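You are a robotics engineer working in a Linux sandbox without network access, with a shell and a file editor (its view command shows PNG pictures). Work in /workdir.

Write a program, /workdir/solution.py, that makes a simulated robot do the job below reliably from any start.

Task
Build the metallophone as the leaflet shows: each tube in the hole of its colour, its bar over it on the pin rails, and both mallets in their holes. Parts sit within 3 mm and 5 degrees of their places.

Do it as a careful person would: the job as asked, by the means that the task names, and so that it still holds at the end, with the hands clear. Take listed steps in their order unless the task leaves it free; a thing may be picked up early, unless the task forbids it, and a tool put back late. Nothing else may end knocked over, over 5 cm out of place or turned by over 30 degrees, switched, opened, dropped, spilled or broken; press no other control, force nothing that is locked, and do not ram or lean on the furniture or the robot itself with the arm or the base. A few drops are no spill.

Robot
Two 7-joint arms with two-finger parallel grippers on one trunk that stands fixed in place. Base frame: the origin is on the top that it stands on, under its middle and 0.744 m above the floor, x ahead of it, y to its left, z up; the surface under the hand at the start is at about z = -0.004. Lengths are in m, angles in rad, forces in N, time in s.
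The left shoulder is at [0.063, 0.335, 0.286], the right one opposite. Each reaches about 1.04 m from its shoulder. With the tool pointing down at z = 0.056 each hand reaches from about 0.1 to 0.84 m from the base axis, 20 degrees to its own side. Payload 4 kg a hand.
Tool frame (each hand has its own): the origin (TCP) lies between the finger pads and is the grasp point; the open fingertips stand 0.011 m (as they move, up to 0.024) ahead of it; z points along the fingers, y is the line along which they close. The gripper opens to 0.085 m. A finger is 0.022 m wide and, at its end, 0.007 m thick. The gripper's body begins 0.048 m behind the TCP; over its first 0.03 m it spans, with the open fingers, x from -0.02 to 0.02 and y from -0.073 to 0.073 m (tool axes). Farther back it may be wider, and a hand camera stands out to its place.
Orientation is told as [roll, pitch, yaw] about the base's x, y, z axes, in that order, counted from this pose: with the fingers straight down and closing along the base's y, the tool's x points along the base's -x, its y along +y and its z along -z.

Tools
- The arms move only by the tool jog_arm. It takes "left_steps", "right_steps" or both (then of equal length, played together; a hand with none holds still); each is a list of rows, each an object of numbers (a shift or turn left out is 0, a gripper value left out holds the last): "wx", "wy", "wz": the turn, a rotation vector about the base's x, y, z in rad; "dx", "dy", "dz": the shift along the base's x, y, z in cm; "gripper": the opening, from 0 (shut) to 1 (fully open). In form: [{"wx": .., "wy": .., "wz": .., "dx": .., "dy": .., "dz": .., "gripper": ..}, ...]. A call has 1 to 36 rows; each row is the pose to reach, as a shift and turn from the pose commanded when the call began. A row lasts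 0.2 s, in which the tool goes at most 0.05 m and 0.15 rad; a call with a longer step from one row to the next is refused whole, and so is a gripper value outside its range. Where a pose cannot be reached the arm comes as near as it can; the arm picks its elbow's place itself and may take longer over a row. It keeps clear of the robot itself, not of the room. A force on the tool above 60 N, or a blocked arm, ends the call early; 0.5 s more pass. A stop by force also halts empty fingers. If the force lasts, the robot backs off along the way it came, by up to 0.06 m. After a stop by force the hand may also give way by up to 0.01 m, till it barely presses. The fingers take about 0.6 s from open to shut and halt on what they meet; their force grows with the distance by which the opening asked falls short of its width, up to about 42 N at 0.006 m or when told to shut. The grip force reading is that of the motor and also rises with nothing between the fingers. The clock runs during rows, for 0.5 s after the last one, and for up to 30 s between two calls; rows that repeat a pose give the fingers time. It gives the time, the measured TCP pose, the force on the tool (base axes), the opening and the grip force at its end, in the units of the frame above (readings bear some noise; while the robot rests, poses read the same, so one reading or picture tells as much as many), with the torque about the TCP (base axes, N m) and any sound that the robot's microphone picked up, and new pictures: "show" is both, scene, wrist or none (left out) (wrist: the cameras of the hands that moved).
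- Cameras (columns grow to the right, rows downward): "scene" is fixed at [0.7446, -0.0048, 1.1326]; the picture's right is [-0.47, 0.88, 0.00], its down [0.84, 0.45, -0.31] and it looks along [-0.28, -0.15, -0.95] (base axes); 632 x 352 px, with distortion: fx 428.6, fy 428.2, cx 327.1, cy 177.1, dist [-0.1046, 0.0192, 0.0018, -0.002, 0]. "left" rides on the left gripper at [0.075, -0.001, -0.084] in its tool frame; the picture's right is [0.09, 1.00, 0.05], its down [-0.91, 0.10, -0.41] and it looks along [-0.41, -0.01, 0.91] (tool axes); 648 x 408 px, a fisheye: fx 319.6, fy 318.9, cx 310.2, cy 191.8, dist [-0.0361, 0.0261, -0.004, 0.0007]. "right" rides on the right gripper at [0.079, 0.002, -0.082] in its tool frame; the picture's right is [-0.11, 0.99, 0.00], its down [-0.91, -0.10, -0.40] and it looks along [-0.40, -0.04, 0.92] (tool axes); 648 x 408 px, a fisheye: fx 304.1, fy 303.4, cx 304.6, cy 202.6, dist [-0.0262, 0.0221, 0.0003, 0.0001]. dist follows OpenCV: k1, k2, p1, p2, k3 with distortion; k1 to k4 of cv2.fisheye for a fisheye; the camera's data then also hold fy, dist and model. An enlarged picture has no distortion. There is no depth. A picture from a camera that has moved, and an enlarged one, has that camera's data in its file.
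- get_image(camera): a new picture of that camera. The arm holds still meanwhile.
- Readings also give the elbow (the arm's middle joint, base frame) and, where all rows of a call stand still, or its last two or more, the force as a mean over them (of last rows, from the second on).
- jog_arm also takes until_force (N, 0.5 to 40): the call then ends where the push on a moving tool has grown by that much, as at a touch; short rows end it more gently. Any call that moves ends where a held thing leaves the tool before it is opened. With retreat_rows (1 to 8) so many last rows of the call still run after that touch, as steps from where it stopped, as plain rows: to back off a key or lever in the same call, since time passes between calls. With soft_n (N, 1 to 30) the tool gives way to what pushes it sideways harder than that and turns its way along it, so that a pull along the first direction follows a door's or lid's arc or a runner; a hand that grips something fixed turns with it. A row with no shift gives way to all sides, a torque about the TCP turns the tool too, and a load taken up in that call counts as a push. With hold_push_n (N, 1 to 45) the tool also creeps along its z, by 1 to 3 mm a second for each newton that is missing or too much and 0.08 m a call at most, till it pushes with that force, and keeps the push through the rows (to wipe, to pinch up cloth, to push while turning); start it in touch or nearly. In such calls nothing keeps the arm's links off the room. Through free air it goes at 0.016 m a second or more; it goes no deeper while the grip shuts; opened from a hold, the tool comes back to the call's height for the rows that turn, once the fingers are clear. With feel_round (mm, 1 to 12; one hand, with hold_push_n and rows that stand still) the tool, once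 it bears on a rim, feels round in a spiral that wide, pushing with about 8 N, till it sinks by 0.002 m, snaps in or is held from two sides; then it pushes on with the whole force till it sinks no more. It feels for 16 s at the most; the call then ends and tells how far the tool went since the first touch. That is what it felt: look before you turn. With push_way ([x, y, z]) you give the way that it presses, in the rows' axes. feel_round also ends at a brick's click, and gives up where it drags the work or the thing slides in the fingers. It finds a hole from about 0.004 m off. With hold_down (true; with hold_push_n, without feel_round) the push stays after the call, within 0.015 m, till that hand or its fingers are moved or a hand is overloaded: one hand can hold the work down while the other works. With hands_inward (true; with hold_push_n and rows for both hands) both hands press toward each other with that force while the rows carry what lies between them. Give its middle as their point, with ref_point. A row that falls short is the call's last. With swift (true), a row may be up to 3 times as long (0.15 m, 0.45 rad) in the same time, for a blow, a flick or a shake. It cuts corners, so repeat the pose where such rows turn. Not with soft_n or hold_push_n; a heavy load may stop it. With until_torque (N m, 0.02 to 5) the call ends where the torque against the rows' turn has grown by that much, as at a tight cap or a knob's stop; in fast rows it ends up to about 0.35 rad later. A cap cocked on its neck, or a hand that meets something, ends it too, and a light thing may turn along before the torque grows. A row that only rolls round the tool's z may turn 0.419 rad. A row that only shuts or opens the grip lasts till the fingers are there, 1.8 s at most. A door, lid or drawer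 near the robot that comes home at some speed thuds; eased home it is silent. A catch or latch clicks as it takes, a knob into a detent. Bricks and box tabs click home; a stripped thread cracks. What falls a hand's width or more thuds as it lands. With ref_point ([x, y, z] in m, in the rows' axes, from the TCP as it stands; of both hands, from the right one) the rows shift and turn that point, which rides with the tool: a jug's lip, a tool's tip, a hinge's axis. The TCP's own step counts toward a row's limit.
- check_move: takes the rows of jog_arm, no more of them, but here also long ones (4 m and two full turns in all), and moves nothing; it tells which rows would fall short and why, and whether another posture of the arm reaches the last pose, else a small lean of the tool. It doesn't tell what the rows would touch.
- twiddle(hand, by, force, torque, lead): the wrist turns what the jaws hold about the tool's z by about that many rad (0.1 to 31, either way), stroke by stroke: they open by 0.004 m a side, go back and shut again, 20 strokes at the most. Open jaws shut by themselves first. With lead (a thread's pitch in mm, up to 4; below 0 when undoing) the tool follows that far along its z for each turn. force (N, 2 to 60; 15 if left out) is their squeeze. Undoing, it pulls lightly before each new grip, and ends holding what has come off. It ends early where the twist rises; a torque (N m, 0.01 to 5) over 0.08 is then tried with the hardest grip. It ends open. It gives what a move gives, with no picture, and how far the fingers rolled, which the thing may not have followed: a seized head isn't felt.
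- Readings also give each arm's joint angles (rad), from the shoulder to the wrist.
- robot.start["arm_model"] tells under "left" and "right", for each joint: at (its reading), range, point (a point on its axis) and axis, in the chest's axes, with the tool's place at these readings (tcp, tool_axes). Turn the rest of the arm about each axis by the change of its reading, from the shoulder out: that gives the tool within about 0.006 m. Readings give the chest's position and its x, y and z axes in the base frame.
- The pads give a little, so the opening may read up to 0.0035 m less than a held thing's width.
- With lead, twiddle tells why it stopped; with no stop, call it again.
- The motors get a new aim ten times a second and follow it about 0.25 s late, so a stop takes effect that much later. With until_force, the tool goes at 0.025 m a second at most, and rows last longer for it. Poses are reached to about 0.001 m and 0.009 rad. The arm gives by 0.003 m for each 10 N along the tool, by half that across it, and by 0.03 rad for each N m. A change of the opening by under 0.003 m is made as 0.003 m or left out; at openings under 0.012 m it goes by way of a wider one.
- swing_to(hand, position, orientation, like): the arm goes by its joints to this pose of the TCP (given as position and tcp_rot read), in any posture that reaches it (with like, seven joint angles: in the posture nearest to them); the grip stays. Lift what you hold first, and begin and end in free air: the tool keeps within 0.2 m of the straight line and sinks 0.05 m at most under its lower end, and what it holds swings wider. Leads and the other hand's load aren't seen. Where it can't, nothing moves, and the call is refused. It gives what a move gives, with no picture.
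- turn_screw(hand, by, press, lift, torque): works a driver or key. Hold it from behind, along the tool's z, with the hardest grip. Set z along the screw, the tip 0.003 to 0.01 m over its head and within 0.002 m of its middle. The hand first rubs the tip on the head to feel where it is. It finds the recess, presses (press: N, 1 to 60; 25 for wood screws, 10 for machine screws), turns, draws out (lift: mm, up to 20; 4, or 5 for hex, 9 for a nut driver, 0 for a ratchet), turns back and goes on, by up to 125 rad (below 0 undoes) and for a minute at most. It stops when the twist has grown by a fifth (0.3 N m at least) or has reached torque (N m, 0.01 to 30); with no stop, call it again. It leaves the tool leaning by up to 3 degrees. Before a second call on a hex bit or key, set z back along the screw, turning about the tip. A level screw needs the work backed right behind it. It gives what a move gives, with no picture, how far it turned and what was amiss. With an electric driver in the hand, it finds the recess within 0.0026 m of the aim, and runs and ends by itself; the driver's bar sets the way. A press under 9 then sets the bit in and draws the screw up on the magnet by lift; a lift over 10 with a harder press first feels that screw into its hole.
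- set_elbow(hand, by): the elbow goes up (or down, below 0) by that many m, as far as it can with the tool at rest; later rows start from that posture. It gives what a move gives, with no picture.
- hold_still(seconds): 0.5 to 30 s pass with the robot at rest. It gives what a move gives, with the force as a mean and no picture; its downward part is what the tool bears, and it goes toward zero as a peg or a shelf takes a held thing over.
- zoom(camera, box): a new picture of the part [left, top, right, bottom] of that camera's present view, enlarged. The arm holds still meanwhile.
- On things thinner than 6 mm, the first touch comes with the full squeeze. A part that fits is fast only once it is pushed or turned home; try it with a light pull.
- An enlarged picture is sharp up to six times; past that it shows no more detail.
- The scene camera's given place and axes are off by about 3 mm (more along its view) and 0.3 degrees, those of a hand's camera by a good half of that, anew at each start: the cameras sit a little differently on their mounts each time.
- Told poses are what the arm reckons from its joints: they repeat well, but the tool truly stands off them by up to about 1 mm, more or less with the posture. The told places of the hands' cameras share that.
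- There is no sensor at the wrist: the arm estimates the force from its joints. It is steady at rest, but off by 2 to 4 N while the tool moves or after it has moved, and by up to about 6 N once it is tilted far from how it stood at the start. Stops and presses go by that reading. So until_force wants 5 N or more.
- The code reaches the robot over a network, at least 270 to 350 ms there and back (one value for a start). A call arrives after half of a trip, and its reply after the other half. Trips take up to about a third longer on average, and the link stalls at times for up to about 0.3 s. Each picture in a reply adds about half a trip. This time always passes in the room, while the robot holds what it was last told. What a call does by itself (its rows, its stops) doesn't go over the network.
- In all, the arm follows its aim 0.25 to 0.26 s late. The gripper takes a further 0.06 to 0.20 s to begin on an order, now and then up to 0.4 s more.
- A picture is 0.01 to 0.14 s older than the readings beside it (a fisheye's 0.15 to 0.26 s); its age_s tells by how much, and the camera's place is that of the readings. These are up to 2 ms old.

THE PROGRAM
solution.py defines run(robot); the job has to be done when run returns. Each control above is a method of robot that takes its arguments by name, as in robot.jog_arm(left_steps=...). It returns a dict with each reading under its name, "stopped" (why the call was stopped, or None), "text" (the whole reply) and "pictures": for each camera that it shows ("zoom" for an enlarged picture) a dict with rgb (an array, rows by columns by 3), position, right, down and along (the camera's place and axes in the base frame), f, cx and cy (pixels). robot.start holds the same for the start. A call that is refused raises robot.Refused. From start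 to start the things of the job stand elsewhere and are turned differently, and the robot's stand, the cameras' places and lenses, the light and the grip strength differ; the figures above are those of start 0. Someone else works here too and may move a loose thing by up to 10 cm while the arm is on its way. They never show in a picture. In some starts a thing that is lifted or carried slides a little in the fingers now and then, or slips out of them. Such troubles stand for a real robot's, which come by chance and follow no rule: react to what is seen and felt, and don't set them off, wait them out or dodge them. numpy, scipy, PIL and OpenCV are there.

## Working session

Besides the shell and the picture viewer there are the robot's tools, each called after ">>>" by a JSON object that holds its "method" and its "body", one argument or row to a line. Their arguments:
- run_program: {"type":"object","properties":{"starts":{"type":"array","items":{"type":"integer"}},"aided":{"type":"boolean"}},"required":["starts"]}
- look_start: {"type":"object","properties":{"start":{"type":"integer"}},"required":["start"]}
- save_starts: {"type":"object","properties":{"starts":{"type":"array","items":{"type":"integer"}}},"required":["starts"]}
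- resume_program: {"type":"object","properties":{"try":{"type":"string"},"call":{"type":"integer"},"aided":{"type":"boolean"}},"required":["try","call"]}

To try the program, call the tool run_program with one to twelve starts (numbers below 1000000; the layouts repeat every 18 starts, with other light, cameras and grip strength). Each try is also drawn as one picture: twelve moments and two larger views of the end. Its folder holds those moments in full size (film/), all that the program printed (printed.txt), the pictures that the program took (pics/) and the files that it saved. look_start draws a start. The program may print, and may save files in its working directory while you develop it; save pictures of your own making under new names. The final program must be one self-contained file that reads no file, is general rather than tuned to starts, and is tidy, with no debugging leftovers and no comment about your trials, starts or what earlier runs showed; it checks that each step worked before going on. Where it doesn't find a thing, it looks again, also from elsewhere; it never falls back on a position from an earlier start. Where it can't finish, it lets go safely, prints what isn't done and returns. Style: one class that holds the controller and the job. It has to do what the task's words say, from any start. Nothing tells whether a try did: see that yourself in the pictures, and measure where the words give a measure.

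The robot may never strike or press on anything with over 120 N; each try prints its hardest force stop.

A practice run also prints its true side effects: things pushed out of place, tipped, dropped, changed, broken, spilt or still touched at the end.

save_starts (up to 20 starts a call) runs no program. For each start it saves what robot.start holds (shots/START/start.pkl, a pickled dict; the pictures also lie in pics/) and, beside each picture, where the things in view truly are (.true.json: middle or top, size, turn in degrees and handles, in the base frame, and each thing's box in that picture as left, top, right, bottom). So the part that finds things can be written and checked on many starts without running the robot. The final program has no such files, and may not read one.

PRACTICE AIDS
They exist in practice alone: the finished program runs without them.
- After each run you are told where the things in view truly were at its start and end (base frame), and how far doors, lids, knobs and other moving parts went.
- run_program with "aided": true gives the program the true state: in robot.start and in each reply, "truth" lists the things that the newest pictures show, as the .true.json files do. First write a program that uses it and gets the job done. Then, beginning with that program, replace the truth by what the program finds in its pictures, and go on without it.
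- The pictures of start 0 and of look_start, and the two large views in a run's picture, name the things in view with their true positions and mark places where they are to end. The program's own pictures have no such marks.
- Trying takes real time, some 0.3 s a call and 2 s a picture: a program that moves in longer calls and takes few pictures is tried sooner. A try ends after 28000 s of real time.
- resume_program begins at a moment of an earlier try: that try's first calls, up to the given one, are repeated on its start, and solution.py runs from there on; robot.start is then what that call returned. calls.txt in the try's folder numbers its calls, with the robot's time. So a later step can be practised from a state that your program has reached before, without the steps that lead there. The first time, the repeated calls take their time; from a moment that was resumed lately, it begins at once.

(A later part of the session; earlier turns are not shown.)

```bash
cd /workdir; wc -l src/*.py; cat dev/mk.sh; cat dev/drop.py; cat src/a_head.py src/b_geometry.py
```

```text
   60 src/a_head.py
  162 src/b_geometry.py
  165 src/c_shapes.py
  185 src/d_vision.py
  158 src/e_search.py
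  291 src/f_arms.py
  294 src/g_survey.py
  118 src/h_plan.py
  329 src/i_work.py
    4 src/z_tail.py
 1766 total
#!/bin/bash
# mk.sh [final | drop "do,do" "drop,drop"]: put the sources together into solution.py
cd /workdir
if [ "$1" = final ]; then cat src/*.py | grep -v '#DEV' > solution.py
elif [ "$1" = drop ]; then (cat src/*.py dev/rec.py dev/drop.py; echo "_DO = '$2'.split(','); _DROP = '$3'.split(',')") > solution.py
else cat src/*.py dev/rec.py > solution.py; fi
cat src/*.py > dev/sol.py
python3 -m py_compile solution.py && wc -l solution.py
# ---- practice: let parts fall on purpose
_rng = np.random.default_rng(); _dropped = set(); _travel = MetallophoneBuilder.travel; _step = MetallophoneBuilder.take_step
def _dropping(self, hand, goal, opening=None, onward=()):
    part = self.held and self.held.hand == hand and self.held.part
    if part and part.name not in _dropped and any(w in part.name for w in _DROP):
        _dropped.add(part.name)
        path = self.route(hand, self.aim[hand], self.twist(hand), goal, self.opening(hand), part, self.held.grip)
        if path:
            n = 3 + int(_rng.random() ** 2 * (len(path) - 3))
            self.move(hand, thinned(path[:n], ROW_SHIFT, ROW_TURN))
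            print('  !! DROP', part.name, n, len(path), self.tool(hand)[:3, 3])
            self.set_fingers(hand, self.opening(hand) + 0.008); self.set_fingers(hand, 0)
            return False
    return _travel(self, hand, goal, opening, onward)
MetallophoneBuilder.travel = _dropping
MetallophoneBuilder.take_step = lambda self, parts: (_step(self, [p for p in parts if any(w in p.name for w in _DO)]) if any(w in p.name for w in _DO for p in parts) else 0) or True
"""Build the metallophone in the leaflet's order: tubes, pin rails, bars, mallets.

Every thing is a small model of convex solids. The same models serve to find it in pictures,
to measure it to a fraction of a millimetre, and to keep the hands clear of it.
Lengths are in metres, angles in radians, and poses are 4 x 4 matrices.
"""
from functools import lru_cache
from heapq import heappop, heappush
from itertools import groupby, product
from types import SimpleNamespace as Record

import cv2
import numpy as np
from numpy.linalg import inv, norm
from scipy.ndimage import gaussian_filter1d
from scipy.optimize import least_squares, linear_sum_assignment
from scipy.spatial import ConvexHull
from scipy.spatial.transform import Rotation

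HANDS = ("left", "right")
UP = np.array([0.0, 0.0, 1.0])
FINGERS_DOWN = np.diag([-1.0, 1.0, -1.0])
FULL_OPENING = 0.085
ROW_SHIFT, ROW_TURN, ROWS_A_CALL = 0.045, 0.14, 36
STRETCH = (0.262, 0.727)        # usable distances from shoulder to wrist
BEND = 2.0                      # usable bend of the wrist
BERTH = 0.39                    # distance that a travelling tool keeps from its shoulder
OVERHEAD = 0.36                 # a tool this high clears all that stands on the table
HOVER = 0.04                    # height over its grip from which a part is measured
TOUCH = 14.0                    # newtons at which a careful move stops
GIVE = 0.0003                   # how far the arm gives way to each newton
EDGE_CONTRAST = 14.0            # grey levels of an edge that counts half
SURE = 0.45                     # evidence from which a sighting is trusted
MOUNT_ERRORS = ([[0.005], [0.005]], [[0.002], [0.003]])     # shift and turn: fixed camera, hand's camera
LEVEL = np.diag([0.003, 0.003, 0.0005, 0.001, 0.001, 0.03])     # how a thing that rests level may be off
STEADY = np.diag([0.0015, 0.0015, 0.001, 0.002, 0.002, 0.005])
ASKEW = np.diag([0.003, 0.003, 0.003, 0.03, 0.03, 0.03])
IN_HAND = np.diag([0.003, 0.0015, 0.004, 0.02, 0.04, 0.02])
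SCATTER = np.random.default_rng(0).normal(size=(2000, 6)) * (0.3 + abs(np.linspace(-2, 2, 2000)))[:, None]
LEADS = np.array([[0, 0], [0, 0], [13, 0], [-13, 0], [0, 10], [0, -10], [26, 0], [-26, 0]]) * 1e-4   # aim of each try
CELL = 0.002                    # grid on which things are searched for

# The kit at its nominal size, from the lowest note to the highest; its true size is measured.
COLOURS = {"red": (160, 62, 56), "orange": (190, 105, 58), "yellow": (192, 155, 58), "green": (82, 125, 76),
           "teal": (75, 125, 128), "blue": (68, 83, 145), "purple": (115, 80, 140), "pink": (190, 122, 143)}
LETTERS = "CDEFGABC"
FELT, RUBBER = (105, 42, 45), (62, 55, 52)
TUBE_LENGTHS = 0.082 * 2 ** (-np.array([0, 2, 4, 5, 7, 9, 11, 12]) / 12)
HOLE_PITCH = 0.037
HOLES_X = (np.arange(8) - 3.5) * HOLE_PITCH
DOWELS = np.array([[-0.156, 0.0497], [0.156, 0.03265]])
PINS_Y = np.interp(HOLES_X, *DOWELS.T)
MALLET_HOLE = (0.1733, 0.06215)
FRAME_HEIGHT, FOOT_HEIGHT, DOWEL_HEIGHT, COLLAR_HEIGHT = 0.1004, 0.0138, 0.0139, 0.0102
RAIL_HEIGHT, FELT_HEIGHT, PIN_HEIGHT = 0.0165, 0.002, 0.0143
BAR_WIDTH, BAR_HEIGHT, RACK_HEIGHT = 0.028, 0.0061, 0.012
BACKGROUNDS = np.array([[0.13, 0.02, 0.025], [0.09, -0.02, 0.025], [0.06, 0.022, 0.025], [0.17, 0, 0]])   # plain spots
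HEAD_RADII, SHAFT_LENGTH, SHAFT_TAPER, STAND_FLOOR = (0.0122, 0.0141), 0.19, 0.0035, 0.0057


# ---------------------------------------------------------------- poses and solids

def place(position=(0, 0, 0), turn=(0, 0, 0)):
    """A 4 x 4 pose from a position and a rotation vector."""
    pose = np.eye(4)
    pose[:3, :3] = cv2.Rodrigues(np.array(turn, float))[0]
    pose[:3, 3] = position
    return pose


def carry(pose, points):
    return points @ pose[:3, :3].T + pose[:3, 3]


def nudge(pose, shift=(0, 0, 0), turn=(0, 0, 0)):
    """The pose shifted, and turned about its own origin, in the outer axes."""
    out = place(turn=turn) @ pose
    out[:3, 3] = pose[:3, 3] + shift
    return out


def gap(start, end):
    """The shift and the turn that nudge one pose into another."""
    return end[:3, 3] - start[:3, 3], Rotation.from_matrix(end[:3, :3] @ start[:3, :3].T).as_rotvec()


def unit(vectors):
    return vectors / (norm(vectors, axis=-1, keepdims=True) + 1e-12)


def bearing(vectors):
    return np.arctan2(vectors[..., 1], vectors[..., 0])


def side_of(hypotenuse, other_side):
    return np.sqrt(max(hypotenuse ** 2 - other_side ** 2, 0))


def lattice(*axes):
    return np.stack(np.meshgrid(*axes, indexing="ij"), -1).reshape(-1, len(axes)).astype(float)


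def spread(reach, step):
    count = int(round(reach / step))
    return np.arange(-count, count + 1) * step


def circle(radius, centre=(0, 0, 0), corners=32):
    angles = np.arange(corners) * 2 * np.pi / corners
    return np.c_[np.cos(angles), np.sin(angles), 0 * angles] * radius + centre


def rectangle(half_x, half_y, centre=(0, 0, 0)):
    return np.array([[1, 1, 0], [-1, 1, 0], [-1, -1, 0], [1, -1, 0]]) * [half_x, half_y, 0] + centre


def along_loop(loop, spacing):
    """Evenly spaced points on a closed polygon, and its direction at each."""
    sides = np.roll(loop, -1, 0) - loop
    ends = np.r_[0, np.cumsum(norm(sides, axis=1))]
    count = max(int(ends[-1] / spacing), 16)
    stations = (np.arange(count) + 0.37) * ends[-1] / count
    side = np.searchsorted(ends, stations, "right") - 1
    ways = unit(sides[side])
    return loop[side] + ways * (stations - ends[side])[:, None], ways


def solid(points):
    """The convex hull of some points."""
    planes = np.unique(ConvexHull(points).equations.round(7), axis=0)
    return Record(points=points, planes=planes, low=points.min(0), high=points.max(0))


def block(half_x, half_y, bottom, top, at=(0, 0)):
    return solid(np.vstack([rectangle(half_x, half_y, (*at, z)) for z in (bottom, top)]))


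def lathe(profile, at=(0, 0), corners=32):
    """An upright convex solid of revolution, from (radius, height) pairs."""
    return solid(np.vstack([circle(radius, (*at, z), corners) for radius, z in profile]))


def clearance(centres, radii, bodies, enough=0.03):
    """How far each sphere is from the bodies, which are (solids, pose) pairs."""
    radii = np.broadcast_to(radii, centres.shape[:-1])
    room = np.full(radii.shape, enough)
    for solids, pose in bodies:
        corners = carry(pose, np.vstack([one.points for one in solids]))
        outside = np.maximum(corners.min(0) - centres, centres - corners.max(0))
        near = outside.max(-1) < radii + enough
        local = carry(inv(pose), centres[near])
        for one in solids if len(local) else ():
            distance = (local @ one.planes[:, :3].T + one.planes[:, 3]).max(1)
            to_box = norm(local - local.clip(one.low, one.high), axis=1)
            distance = np.where(to_box > 0, np.maximum(distance, to_box), distance)
            room[near] = np.minimum(room[near], distance - radii[near])
    return room


def hidden(points, eye, bodies, skin=0.0):
    """Which points lie behind the bodies, grown by a skin, when seen from the eye."""
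    behind = np.zeros(len(points), bool)
    for solids, pose in bodies:
        start = carry(inv(pose), eye)
        rays = carry(inv(pose), points) - start
        ways = unit(rays)
        for one in solids:
            middle = (one.low + one.high) / 2 - start
            bound = norm(one.high - one.low) / 2 + abs(skin)
            near = np.flatnonzero((middle @ middle - (ways @ middle) ** 2 < bound ** 2) & ~behind)
            rate = rays[near] @ one.planes[:, :3].T + 1e-12
            meet = -(one.planes[:, :3] @ start + one.planes[:, 3] - skin) / rate
            enter = np.where(rate < 0, meet, 0).max(1, initial=0)
            behind[near] = enter < np.where(rate > 0, meet, 1).min(1, initial=1)
    return behind


def silhouette(one, eye):
    """The corners of a solid that make its outline for the eye."""
    normal = one.planes[np.argmax(one.planes @ np.r_[eye, 1]), :3]
    first = unit(np.cross(normal, np.eye(3)[np.argmin(abs(normal))]))
    rays = one.points - eye
    flat = rays @ np.c_[first, np.cross(normal, first)] / (rays @ normal)[:, None]
    flat = (flat - flat.mean(0)).astype(np.float32)
    return one.points[cv2.convexHull(flat, returnPoints=False)[:, 0]]


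def thinned(path, shift, turn):
    """Drop poses from a path as far as the steps that remain stay this short."""
    kept = [path[0]]
    for pose, after in zip(path[1:], path[2:]):
        if any(norm(change) >= most for change, most in zip(gap(kept[-1], after), (shift, turn))):
            kept.append(pose)
        elif unit(pose[:3, 3] - kept[-1][:3, 3]) @ (leg := after[:3, 3] - pose[:3, 3]) < 0.9 * norm(leg) - 0.001:
            kept.append(pose)
    return kept[1:] + [path[-1]]


def in_axes(pose, changes):
    """Rows of shifts and turns, given in the axes of a pose, in the outer axes."""
    return changes @ np.kron(np.eye(2), pose[:3, :3].T)


def cheapest_first(options, surcharge):
    """Yield (cost, option) pairs by rising cost; the slow surcharge is only worked out for those in question."""
    queue = sorted((cost, index, False) for index, (cost, _) in enumerate(options) if cost < np.inf)
    while queue:
        cost, index, complete = heappop(queue)
        if complete:
            yield cost, options[index][1]
        elif (cost := cost + surcharge(options[index][1])) < np.inf:
            heappush(queue, (cost, index, True))


def cheapest(ranked):
    return next((option for _, option in ranked), None)


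def first_item(items):
    return items[0]
```

```bash
cd /workdir; cat src/c_shapes.py src/d_vision.py
```

```text
# ---------------------------------------------------------------- the things

def make_shape(size, drawn, marks=(), undrawn=(), paint=(), tips=(), level=0.0, width=0.0, entry=0.0):
    """A thing's model, scaled to its size.

    drawn: solids whose outline shows; marks: further visible loops; paint: points that bear its colour;
    level: height of the face that shows from above; width: what the fingers span;
    tips: points that must meet the hole or the pins; entry: how far above its seat they first do.
    """
    drawn, undrawn = ([solid(one.points * size) for one in solids] for solids in (drawn, undrawn))
    return Record(drawn=drawn, solids=drawn + undrawn, marks=[loop * size for loop in marks],
                  paint=np.reshape(paint, (-1, 3)) * size, tips=np.reshape(tips, (-1, 3)) * size,
                  level=level * size, width=width * size, entry=entry * size, drop=min(entry * size - 0.004, 0.012))


def frame_shape(size):
    """Origin in the middle of the top face, x towards the high notes, y towards the back."""
    dowel = [(0.00383, 0), (0.00383, DOWEL_HEIGHT - 0.002), (0.0026, DOWEL_HEIGHT)]
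    dowels = [lathe(dowel, (x, y * side), 16) for x, y in DOWELS for side in (1, -1)]
    rings = [circle(radius, (x, 0, 0)) for x in HOLES_X for radius in (0.0172, 0.0129)]
    holes = [circle(0.0041, (MALLET_HOLE[0], MALLET_HOLE[1] * side, 0)) for side in (1, -1)]
    legs = [block(half_x, half_y, -FRAME_HEIGHT, top, (x * side, 0)) for side in (1, -1)
            for x, half_x, half_y, top in ((0.146, 0.007, 0.072, -0.012), (0.158, 0.023, 0.083, FOOT_HEIGHT - FRAME_HEIGHT))]
    return make_shape(size, [block(0.1853, 0.0777, -0.012, 0)] + dowels, rings + holes, legs,
                      paint=[circle(0.0152, (x, 0, 0)) for x in HOLES_X])


def tube_shape(size, note):
    """Origin in the middle of the collar."""
    top = COLLAR_HEIGHT / 2
    foot = top - TUBE_LENGTHS[note]
    collar = lathe([(0.0145, top), (0.015, top - 0.0005), (0.015, -top)])
    pipe = lathe([(0.012, -top), (0.012, foot + 0.003), (0.0102, foot)])
    paint = [circle(0.0126, (0, 0, top), 24), circle(0.0151, corners=12),
             *(circle(0.0121, (0, 0, foot * share), 12) for share in (0.35, 0.6))]
    return make_shape(size, [collar, pipe], [circle(0.01072, (0, 0, top))], paint=np.vstack(paint),
                      tips=(0, 0, foot), level=top, width=0.03, entry=-top - foot)


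def rail_shape(size):
    """Origin in the middle of the wood, x along it."""
    half, top = norm(DOWELS[1] - DOWELS[0]) / 2, RAIL_HEIGHT / 2
    felt = top + FELT_HEIGHT
    pin = [(0.0023, felt), (0.0023, felt + PIN_HEIGHT - 0.002), (0.0013, felt + PIN_HEIGHT)]
    solids = [block(half + 0.0118, 0.0078, -top, top), block(half - 0.0102, 0.0059, top, felt)]
    solids += [lathe(pin, (x * half / DOWELS[1, 0], 0), 12) for x in HOLES_X]
    return make_shape(size, solids, [circle(0.00445, (x, 0, top)) for x in (-half, half)],
                      paint=lattice((HOLES_X[1:, None] - [0.014, 0.023]).ravel(), [-0.002, 0.002], [felt]),
                      tips=[(-half, 0, -top), (half, 0, -top)], level=top, width=0.0156, entry=DOWEL_HEIGHT)


def bar_shape(size, note):
    """Origin in its middle, x along it towards the top of its letter."""
    hole, top = PINS_Y[note], BAR_HEIGHT / 2
    stations = np.outer([-1, 1], [0.014, hole / 2 + 0.004, hole - 0.008, hole + 0.01, hole * 1.6]).ravel()
    return make_shape(size, [block(hole / 0.554, BAR_WIDTH / 2, -top, top)],
                      [circle(0.0032, (x, 0, z)) for x in (-hole, hole) for z in (-top, top)],
                      paint=lattice(stations, [-0.008, 0, 0.008], [-top, top]),
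                      tips=[(-hole, 0, -top), (hole, 0, -top)], level=top, width=BAR_WIDTH, entry=PIN_HEIGHT)


def mallet_shape(size):
    """Origin in the middle of the head, with the shaft hanging down. The stub is its lower end."""
    head = lathe([np.multiply(HEAD_RADII, (np.sin(a), np.cos(a))) for a in np.linspace(0.15, 3, 12)], corners=20)
    shaft, stub = (lathe([(0.0035, top), (0.0035, SHAFT_TAPER - SHAFT_LENGTH), (0.002, -SHAFT_LENGTH)], corners=16)
                   for top in (-HEAD_RADII[1], 0.015 - SHAFT_LENGTH))
    shape = make_shape(size, [head, shaft], paint=head.points[::5], tips=(0, 0, -SHAFT_LENGTH),
                       width=2 * HEAD_RADII[0], entry=FRAME_HEIGHT - FOOT_HEIGHT)
    shape.stub = make_shape(size, [stub], undrawn=[head, shaft])
    shape.end, shape.radius = UP * (SHAFT_TAPER - SHAFT_LENGTH) * size, 0.0035 * size
    return shape


def leaflet_shape(size):
    """Origin on the table, under the middle of its lower edge; it leans back towards y."""
    slope = place((0, 0, 0.002), (np.pi / 3, 0, 0))
    board = solid(carry(slope, block(0.21, 0.1485, -0.003, 0, (0, 0.1485)).points))
    return make_shape(size, [board], undrawn=[solid(np.vstack([board.points, board.points * [1, 1, 0]]) * [0.8, 1, 1])])


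def make_parts(size):
    """The loose parts in the leaflet's order.

    seats: where on the frame it may go; laid_out and rests: its pose over the table at first and after a fall;
    bite: how far past its origin the fingertips go; skin: points that span it;
    unrest: how far off the first guess of a fallen part may be.
    """
    def part(name, shape, colour, seats, height, rests, bite, letter=""):
        kind, corners = name.split()[-1], np.vstack([one.points for one in shape.solids])
        spans = zip(corners.min(0), corners.max(0))
        levers = np.array([norm(np.delete(corners, axis, 1), axis=1).max() for axis in range(3)])
        return Record(name=name, kind=kind, round=kind in ("tube", "mallet"), shape=shape, colour=colour, bite=bite,
                      skin=lattice(*(np.linspace(low, high, int((high - low) / 0.015) + 2) for low, high in spans)),
                      seats=[place(np.multiply(at, size), UP * yaw) for *at, yaw in seats],
                      laid_out=place(UP * height * size), rests=[place(UP * z * size, (roll, 0, 0)) for z, roll in rests],
                      unrest=np.diag([0.005] * 3 + list(np.minimum(0.008 / levers, 0.2))), letter=letter,
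                      pose=None, score=0.0, seated=False, seat=None, disturbed=False, last_seen=None, doubted=[], searches=0)

    slant = bearing(DOWELS[1] - DOWELS[0])
    on_dowels = [(0, DOWELS[:, 1].mean() * side, RAIL_HEIGHT / 2, slant * side) for side in (1, -1)]
    in_holes = [(MALLET_HOLE[0], MALLET_HOLE[1] * side, SHAFT_LENGTH + FOOT_HEIGHT - FRAME_HEIGHT, 0) for side in (1, -1)]
    on_felt, in_stand = RAIL_HEIGHT + FELT_HEIGHT + BAR_HEIGHT / 2, SHAFT_LENGTH + STAND_FLOOR
    tubes, bars, rails, mallets = [], [], [], []
    for note, (name, colour) in enumerate(COLOURS.items()):
        height, slope = TUBE_LENGTHS[note] - COLLAR_HEIGHT / 2, 0.003 / (TUBE_LENGTHS[note] - 0.0135)
        tubes.append(part(f"{name} tube", tube_shape(size, note), colour, [(HOLES_X[note], 0, COLLAR_HEIGHT / 2, 0)],
                          height, [(height, 0), (0.015, np.pi / 2 - slope)], 0.007))
        bars.append(part(f"{name} bar", bar_shape(size, note), colour, [(HOLES_X[note], 0, on_felt, np.pi / 2)],
                         RACK_HEIGHT + BAR_HEIGHT / 2, [(BAR_HEIGHT / 2, 0)], 0.004, LETTERS[note]))
    for name in ("first", "second"):
        rails.append(part(f"{name} rail", rail_shape(size), FELT, on_dowels,
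                          RAIL_HEIGHT / 2, [(RAIL_HEIGHT / 2, 0), (0.0078, np.pi / 2)], 0.004))
        mallets.append(part(f"{name} mallet", mallet_shape(size), RUBBER, in_holes,
                            in_stand, [(in_stand, 0), (HEAD_RADII[0], np.pi / 2 - 0.045)], 0.009))
    return tubes + rails + bars + mallets


def finger_length(opening):
    """How far the fingertips stand ahead of the tool's origin; they swing on an arc."""
    return 0.0572 * np.sqrt(1 - (opening / 0.1144 - 0.092) ** 2) - 0.0324


@lru_cache
def gripper_spheres(opening):
    """Gripper, camera and wrist as rows of x, y, z and radius in the tool's frame."""
    half, tip = opening / 2, finger_length(opening)
    rows = [(x, half + 0.0036, tip - back, 0.0036)
            for x in np.linspace(-0.0074, 0.0074, 4) for back in np.arange(0.0036, 0.036, 0.005)]
    rows += [(0, half + 0.008, tip - back, 0.0065) for back in np.arange(0.012, 0.042, 0.007)]
    links = [(0.011, (half + 0.011, tip - 0.044), (0.013, -0.075)), (0.006, (0.062, tip - 0.096), (0.04, -0.085)),
             (0.006, (half + 0.028, tip - 0.05), (0.062, tip - 0.096))]
    rows += [(x * side, *at, 0.008) for x, *ends in links for side in (1, -1) for at in np.linspace(*ends, 5)]
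    rows += [(0, half + 0.018, tip - 0.047, 0.009), (0, 0.012, -0.062, 0.015), (0, 0.026, -0.082, 0.016),
             (-0.042, 0.004, -0.096, 0.016), (0.066, 0.011, -0.155, 0.016), (0.066, 0.032, -0.155, 0.016)]
    rows += [(x, -y, z, radius) for x, y, z, radius in rows]
    rows += [(*at, 0.012) for at in circle(0.027, (0, 0, -0.113), 10)]
    rows += [(0, 0, -back, 0.04) for back in np.arange(0.135, 0.3, 0.03)]
    return np.array(rows + [(0.082, 0, -0.1, 0.021), (0.055, 0, -0.118, 0.01)])


def hand_room(tools, opening, bodies, load=()):
    """The free room round the hand, and round some points that ride with it, at each pose."""
    tools = np.array(tools)
    spheres = np.vstack([gripper_spheres(opening), np.pad(np.reshape(load, (-1, 3)), ((0, 0), (0, 1)))])
    centres = spheres[:, :3] @ tools[:, :3, :3].transpose(0, 2, 1) + tools[:, None, :3, 3]
    return clearance(centres, spheres[:, 3], bodies).min(1)


def grip_on(part, tool):
    """The tool's pose on a part once the fingers have closed. Their pads turn a rail nearly square."""
    across = part.pose[:3, 1] * np.sign(part.pose[:3, 1] @ tool[:3, 1])
    return inv(nudge(part.pose, turn=0.8 * np.cross(across, tool[:3, 1]) * (part.kind == "rail"))) @ tool


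def tool_pose(position, angles):
    """The tool's pose from a position and roll, pitch and yaw as the robot tells them."""
    pose = place(position)
    pose[:3, :3] = Rotation.from_euler("xyz", angles).as_matrix() @ FINGERS_DOWN
    return pose


def tool_angles(pose):
    return Rotation.from_matrix(pose[:3, :3] @ FINGERS_DOWN).as_euler("xyz")


# ---------------------------------------------------------------- pictures

def make_view(picture, camera):
    """A picture with its lens and its pose; mask is false where it shows nothing of the room."""
    pose = place(picture["position"])
    axes = np.c_[picture["right"], picture["down"], picture["along"]]
    pose[:3, :3] = Rotation.from_matrix(axes).as_matrix()
    rgb = np.asarray(picture["rgb"], np.float32)
    void = cv2.morphologyEx((rgb.max(2) < 1).astype(np.uint8), cv2.MORPH_OPEN, np.ones((5, 5)))
    labels = cv2.connectedComponents(np.pad(void, 1, constant_values=1))[1]
    mask = cv2.erode((labels != labels[0, 0]).astype(np.uint8), np.ones((11, 11)))[1:-1, 1:-1].copy()
    gain = 110 / max(float(np.percentile(rgb.mean(2), 75)), 25)
    return Record(camera=camera, rgb=rgb * gain, gain=gain, mask=mask,
                  told=pose, pose=pose, fisheye=picture.get("model") == "fisheye",
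                  focal=np.array([picture["f"], picture.get("fy", picture["f"])]),
                  middle=np.array([picture["cx"], picture["cy"]]) - 0.5,
                  dist=np.r_[picture.get("dist", []), np.zeros(5)], fields={})


def project(view, points):
    """Pixel places of points; those far outside the lens's field get a place off the picture."""
    x, y, z = np.moveaxis((points - view.pose[:3, 3]) @ view.pose[:3, :3], -1, 0)
    k, off_axis = view.dist, np.hypot(x, y) + 1e-9
    if view.fisheye:
        angle = np.arctan2(off_axis, z)
        square, valid = angle * angle, angle < 1.25
        gain = angle * (1 + square * (k[0] + square * (k[1] + square * (k[2] + square * k[3])))) / off_axis
        u, v = x * gain, y * gain
    else:
        valid = z > 0.7 * off_axis
        x, y = x / np.where(valid, z, 1), y / np.where(valid, z, 1)
        square = x * x + y * y
        gain = 1 + square * (k[0] + square * (k[1] + square * k[4]))
        u = x * gain + 2 * k[2] * x * y + k[3] * (square + 2 * x * x)
        v = y * gain + 2 * k[3] * x * y + k[2] * (square + 2 * y * y)
    return np.where(valid[..., None], np.stack([u, v], -1) * view.focal + view.middle, -999.0)


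def sample(image, pixels, how=cv2.INTER_LINEAR):
    """The image at the given places; zero outside of it."""
    flat = pixels.reshape(-1, 2).astype(np.float32)
    rows = np.pad(flat, ((0, 1024 - len(flat) % 1024), (0, 0))).reshape(-1, 1024, 2)
    values = cv2.remap(image, rows, None, how).reshape(-1, *image.shape[2:])
    return values[:len(flat)].reshape(pixels.shape[:-1] + image.shape[2:])


def in_sight(view, points):
    return sample(view.mask, project(view, points), cv2.INTER_NEAREST) > 0


def edge_field(rgb, blur):
    """Edge directions as vectors of the doubled angle; their length nears 1 at a clear edge."""
    smooth = cv2.GaussianBlur(rgb, (0, 0), blur) * (2.5 * np.hypot(blur, 0.8))
    across, down = (cv2.Scharr(smooth, -1, *order, scale=1 / 32) for order in ((1, 0), (0, 1)))
    xx, yy, xy = (np.einsum("ijk,ijk->ij", a, b) for a, b in ((across, across), (down, down), (across, down)))
    return np.dstack([xx - yy, 2 * xy]) / (xx + yy + EDGE_CONTRAST ** 2)[..., None]


def field_of(view, blur):
    blur = 2 ** (round(2 * np.log2(max(blur, 0.7))) / 2)
    if blur not in view.fields:
        view.fields[blur] = edge_field(view.rgb, blur).astype(np.float32)
    return view.fields[blur]


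def doubled(ways):
    """What edge_field holds on edges that run along these unit vectors."""
    return np.stack([ways[..., 1] ** 2 - ways[..., 0] ** 2, -2 * ways[..., 0] * ways[..., 1]], -1)


def outline(view, shape, pose, others, spacing):
    """Points of a shape's edges that the view should show, and their directions, in its own frame."""
    eye = view.pose[:3, 3]
    loops = [silhouette(one, carry(inv(pose), eye)) for one in shape.drawn] + shape.marks
    points, ways = map(np.vstack, zip(*(along_loop(loop, spacing) for loop in loops)))
    keep = np.flatnonzero(in_sight(view, carry(pose, points)))
    keep = keep[~hidden(carry(pose, points[keep]), eye, [(shape.solids, pose)], -0.00005)]
    keep = keep[~hidden(carry(pose, points[keep]), eye, others, 0.0007)]
    return points[keep], ways[keep]


def edge_support(view, points, ways, poses, slack):
    """How well an edge shows at each of a shape's points (-1 to 1), give or take the slack, for some like poses."""
    field = field_of(view, slack * view.focal[0] / norm(poses[0, :3, 3] - view.pose[:3, 3]))
    here, ahead = (project(view, at @ poses[:, :3, :3].transpose(0, 2, 1) + poses[:, None, :3, 3])
                   for at in (points, points + 1e-4 * ways))
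    return (sample(field, here) * doubled(unit(ahead - here))).sum(-1)


def agreement(views, shape, poses, others=(), slack=0.0, spacing=0.002):
    """For each of some like poses, how well the shape's edges show (0 to 1)."""
    total, count = np.zeros(len(poses)), 0
    for view in views:
        points, ways = outline(view, shape, poses[len(poses) // 2], others, spacing)
        if len(points) >= 8:
            total += np.concatenate([edge_support(view, points, ways, some, slack).sum(1)
                                     for some in np.array_split(poses, len(poses) // 500 + 1)])
            count += len(points)
    return total / max(count, 16)


def completeness(views, shape, pose, axis, others):
    """Like agreement, but low unless the edges along, aslant and across one of the shape's axes all show."""
    totals, counts = np.zeros(3), np.zeros(3)
    for view in views:
        points, ways = outline(view, shape, pose, others, 0.002)
        if len(points) >= 8:
            groups, trust = np.digitize(abs(ways[:, axis]), [0.2, 0.95]), sharpness(view, pose)
            totals += trust * np.bincount(groups, edge_support(view, points, ways, pose[None], 0.0004)[0], 3)
            counts += trust * np.bincount(groups, minlength=3)
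    overall = totals.sum() / max(counts.sum(), 16)
    return np.cbrt(((totals + 3 * overall) / (counts + 3)).clip(0).prod())


def sharpness(view, pose):
    """From 1 where a picture shows fine detail down to 0 where it is too coarse to count."""
    return 1 / (1 + (norm(pose[:3, 3] - view.pose[:3, 3]) / view.focal[0] / 0.0015) ** 4)


def nearest_edges(view, points, ways, reach):
    """Search across each expected edge. Gives the pixel found, the normal, metres a pixel and a weight."""
    pixels = project(view, points)
    runs = unit(project(view, points + 1e-4 * ways) - pixels)
    normals = runs[:, ::-1] * [1, -1]
    size = norm(points - view.pose[:3, 3], axis=1) / view.focal[0]
    span = np.maximum(reach / size, 1.5)
    steps = spread(span.max() + 3, 0.5)
    lines = pixels[:, None] + steps[:, None] * normals[:, None]
    profile = sum(sample(view.rgb, lines + side * runs[:, None]) for side in (-1.2, 0, 1.2)) / 3
    slope = 7 * norm(gaussian_filter1d(profile, 1.8, axis=1, order=1, mode="nearest"), axis=2)
    slope *= sample(view.mask, lines, cv2.INTER_NEAREST)
    before, here, after = slope[:, :-2], slope[:, 1:-1], slope[:, 2:]
    offset = abs(steps[1:-1]) / span[:, None]
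    merit = here / np.hypot(here, 4 * EDGE_CONTRAST) * (1 - 0.5 * offset ** 2)
    merit *= (here >= before) & (here > after) & (before * after > 0) & (offset <= 1)
    best = np.arange(len(points)), merit.argmax(1)
    fine = 0.25 * (after - before)[best] / ((2 * here - before - after)[best] + 1e-6)
    found = pixels + (steps[1:-1][best[1]] + fine.clip(-0.5, 0.5))[:, None] * normals
    weight = here[best] ** 2 / (here[best] ** 2 + EDGE_CONTRAST ** 2) * (merit[best] > 0)
    return found, normals, size, weight


def fit(views, shape, pose, freedom, others=(), reach=0.002, spacing=0.001):
    """Pull a shape onto the edges in the pictures.

    Each row of freedom is a shift and a turn by which the pose may well be wrong.
    """
    def posed(amounts):
        change = amounts @ freedom
        return nudge(pose, change[:3], change[3:])

    def misses(amounts):
        trial = posed(amounts)
        return np.concatenate([((project(view, carry(trial, points)) - found) * normals).sum(1)
                               for view, points, found, normals, _, _ in matches])

    amounts = np.zeros(len(freedom))
    for share in (1, 0.7, 0.45, 0.3, 0.2):
        matches, now = [], posed(amounts)
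        for view in views:
            points, ways = outline(view, shape, now, others, spacing)
            if len(points) >= 8:
                edges = nearest_edges(view, carry(now, points), ways @ now[:3, :3].T, reach * share)
                matches.append((view, points, *edges))
        if not matches:
            break
        sizes, weights = (np.concatenate([match[at] for match in matches]) for at in (4, 5))
        usual = np.maximum(0.35 * reach * share / sizes, 0.5)
        for _ in range(4):
            miss = misses(amounts)
            slopes = np.stack([misses(amounts + 0.01 * step) - miss for step in np.eye(len(amounts))], 1) / 0.01
            pull = slopes.T * weights / (usual ** 2 + miss ** 2) * min(1, 25 / len(miss))
            amounts -= np.linalg.solve(pull @ slopes + np.eye(len(amounts)), pull @ miss + amounts)
    return posed(amounts)


def mask_out(view, spheres):
    rays = unit(spheres[:, :3] - view.pose[:3, 3])
    first = unit(np.cross(rays, view.pose[:3, 0]))
    discs = circle(1, corners=12)[:, :2] @ np.stack([first, np.cross(rays, first)], 1)
    for rim in project(view, spheres[:, None, :3] + discs * spheres[:, None, 3:]):
        if rim.min() > -999:
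            cv2.fillConvexPoly(view.mask, rim.round().astype(np.int32), 0)
```

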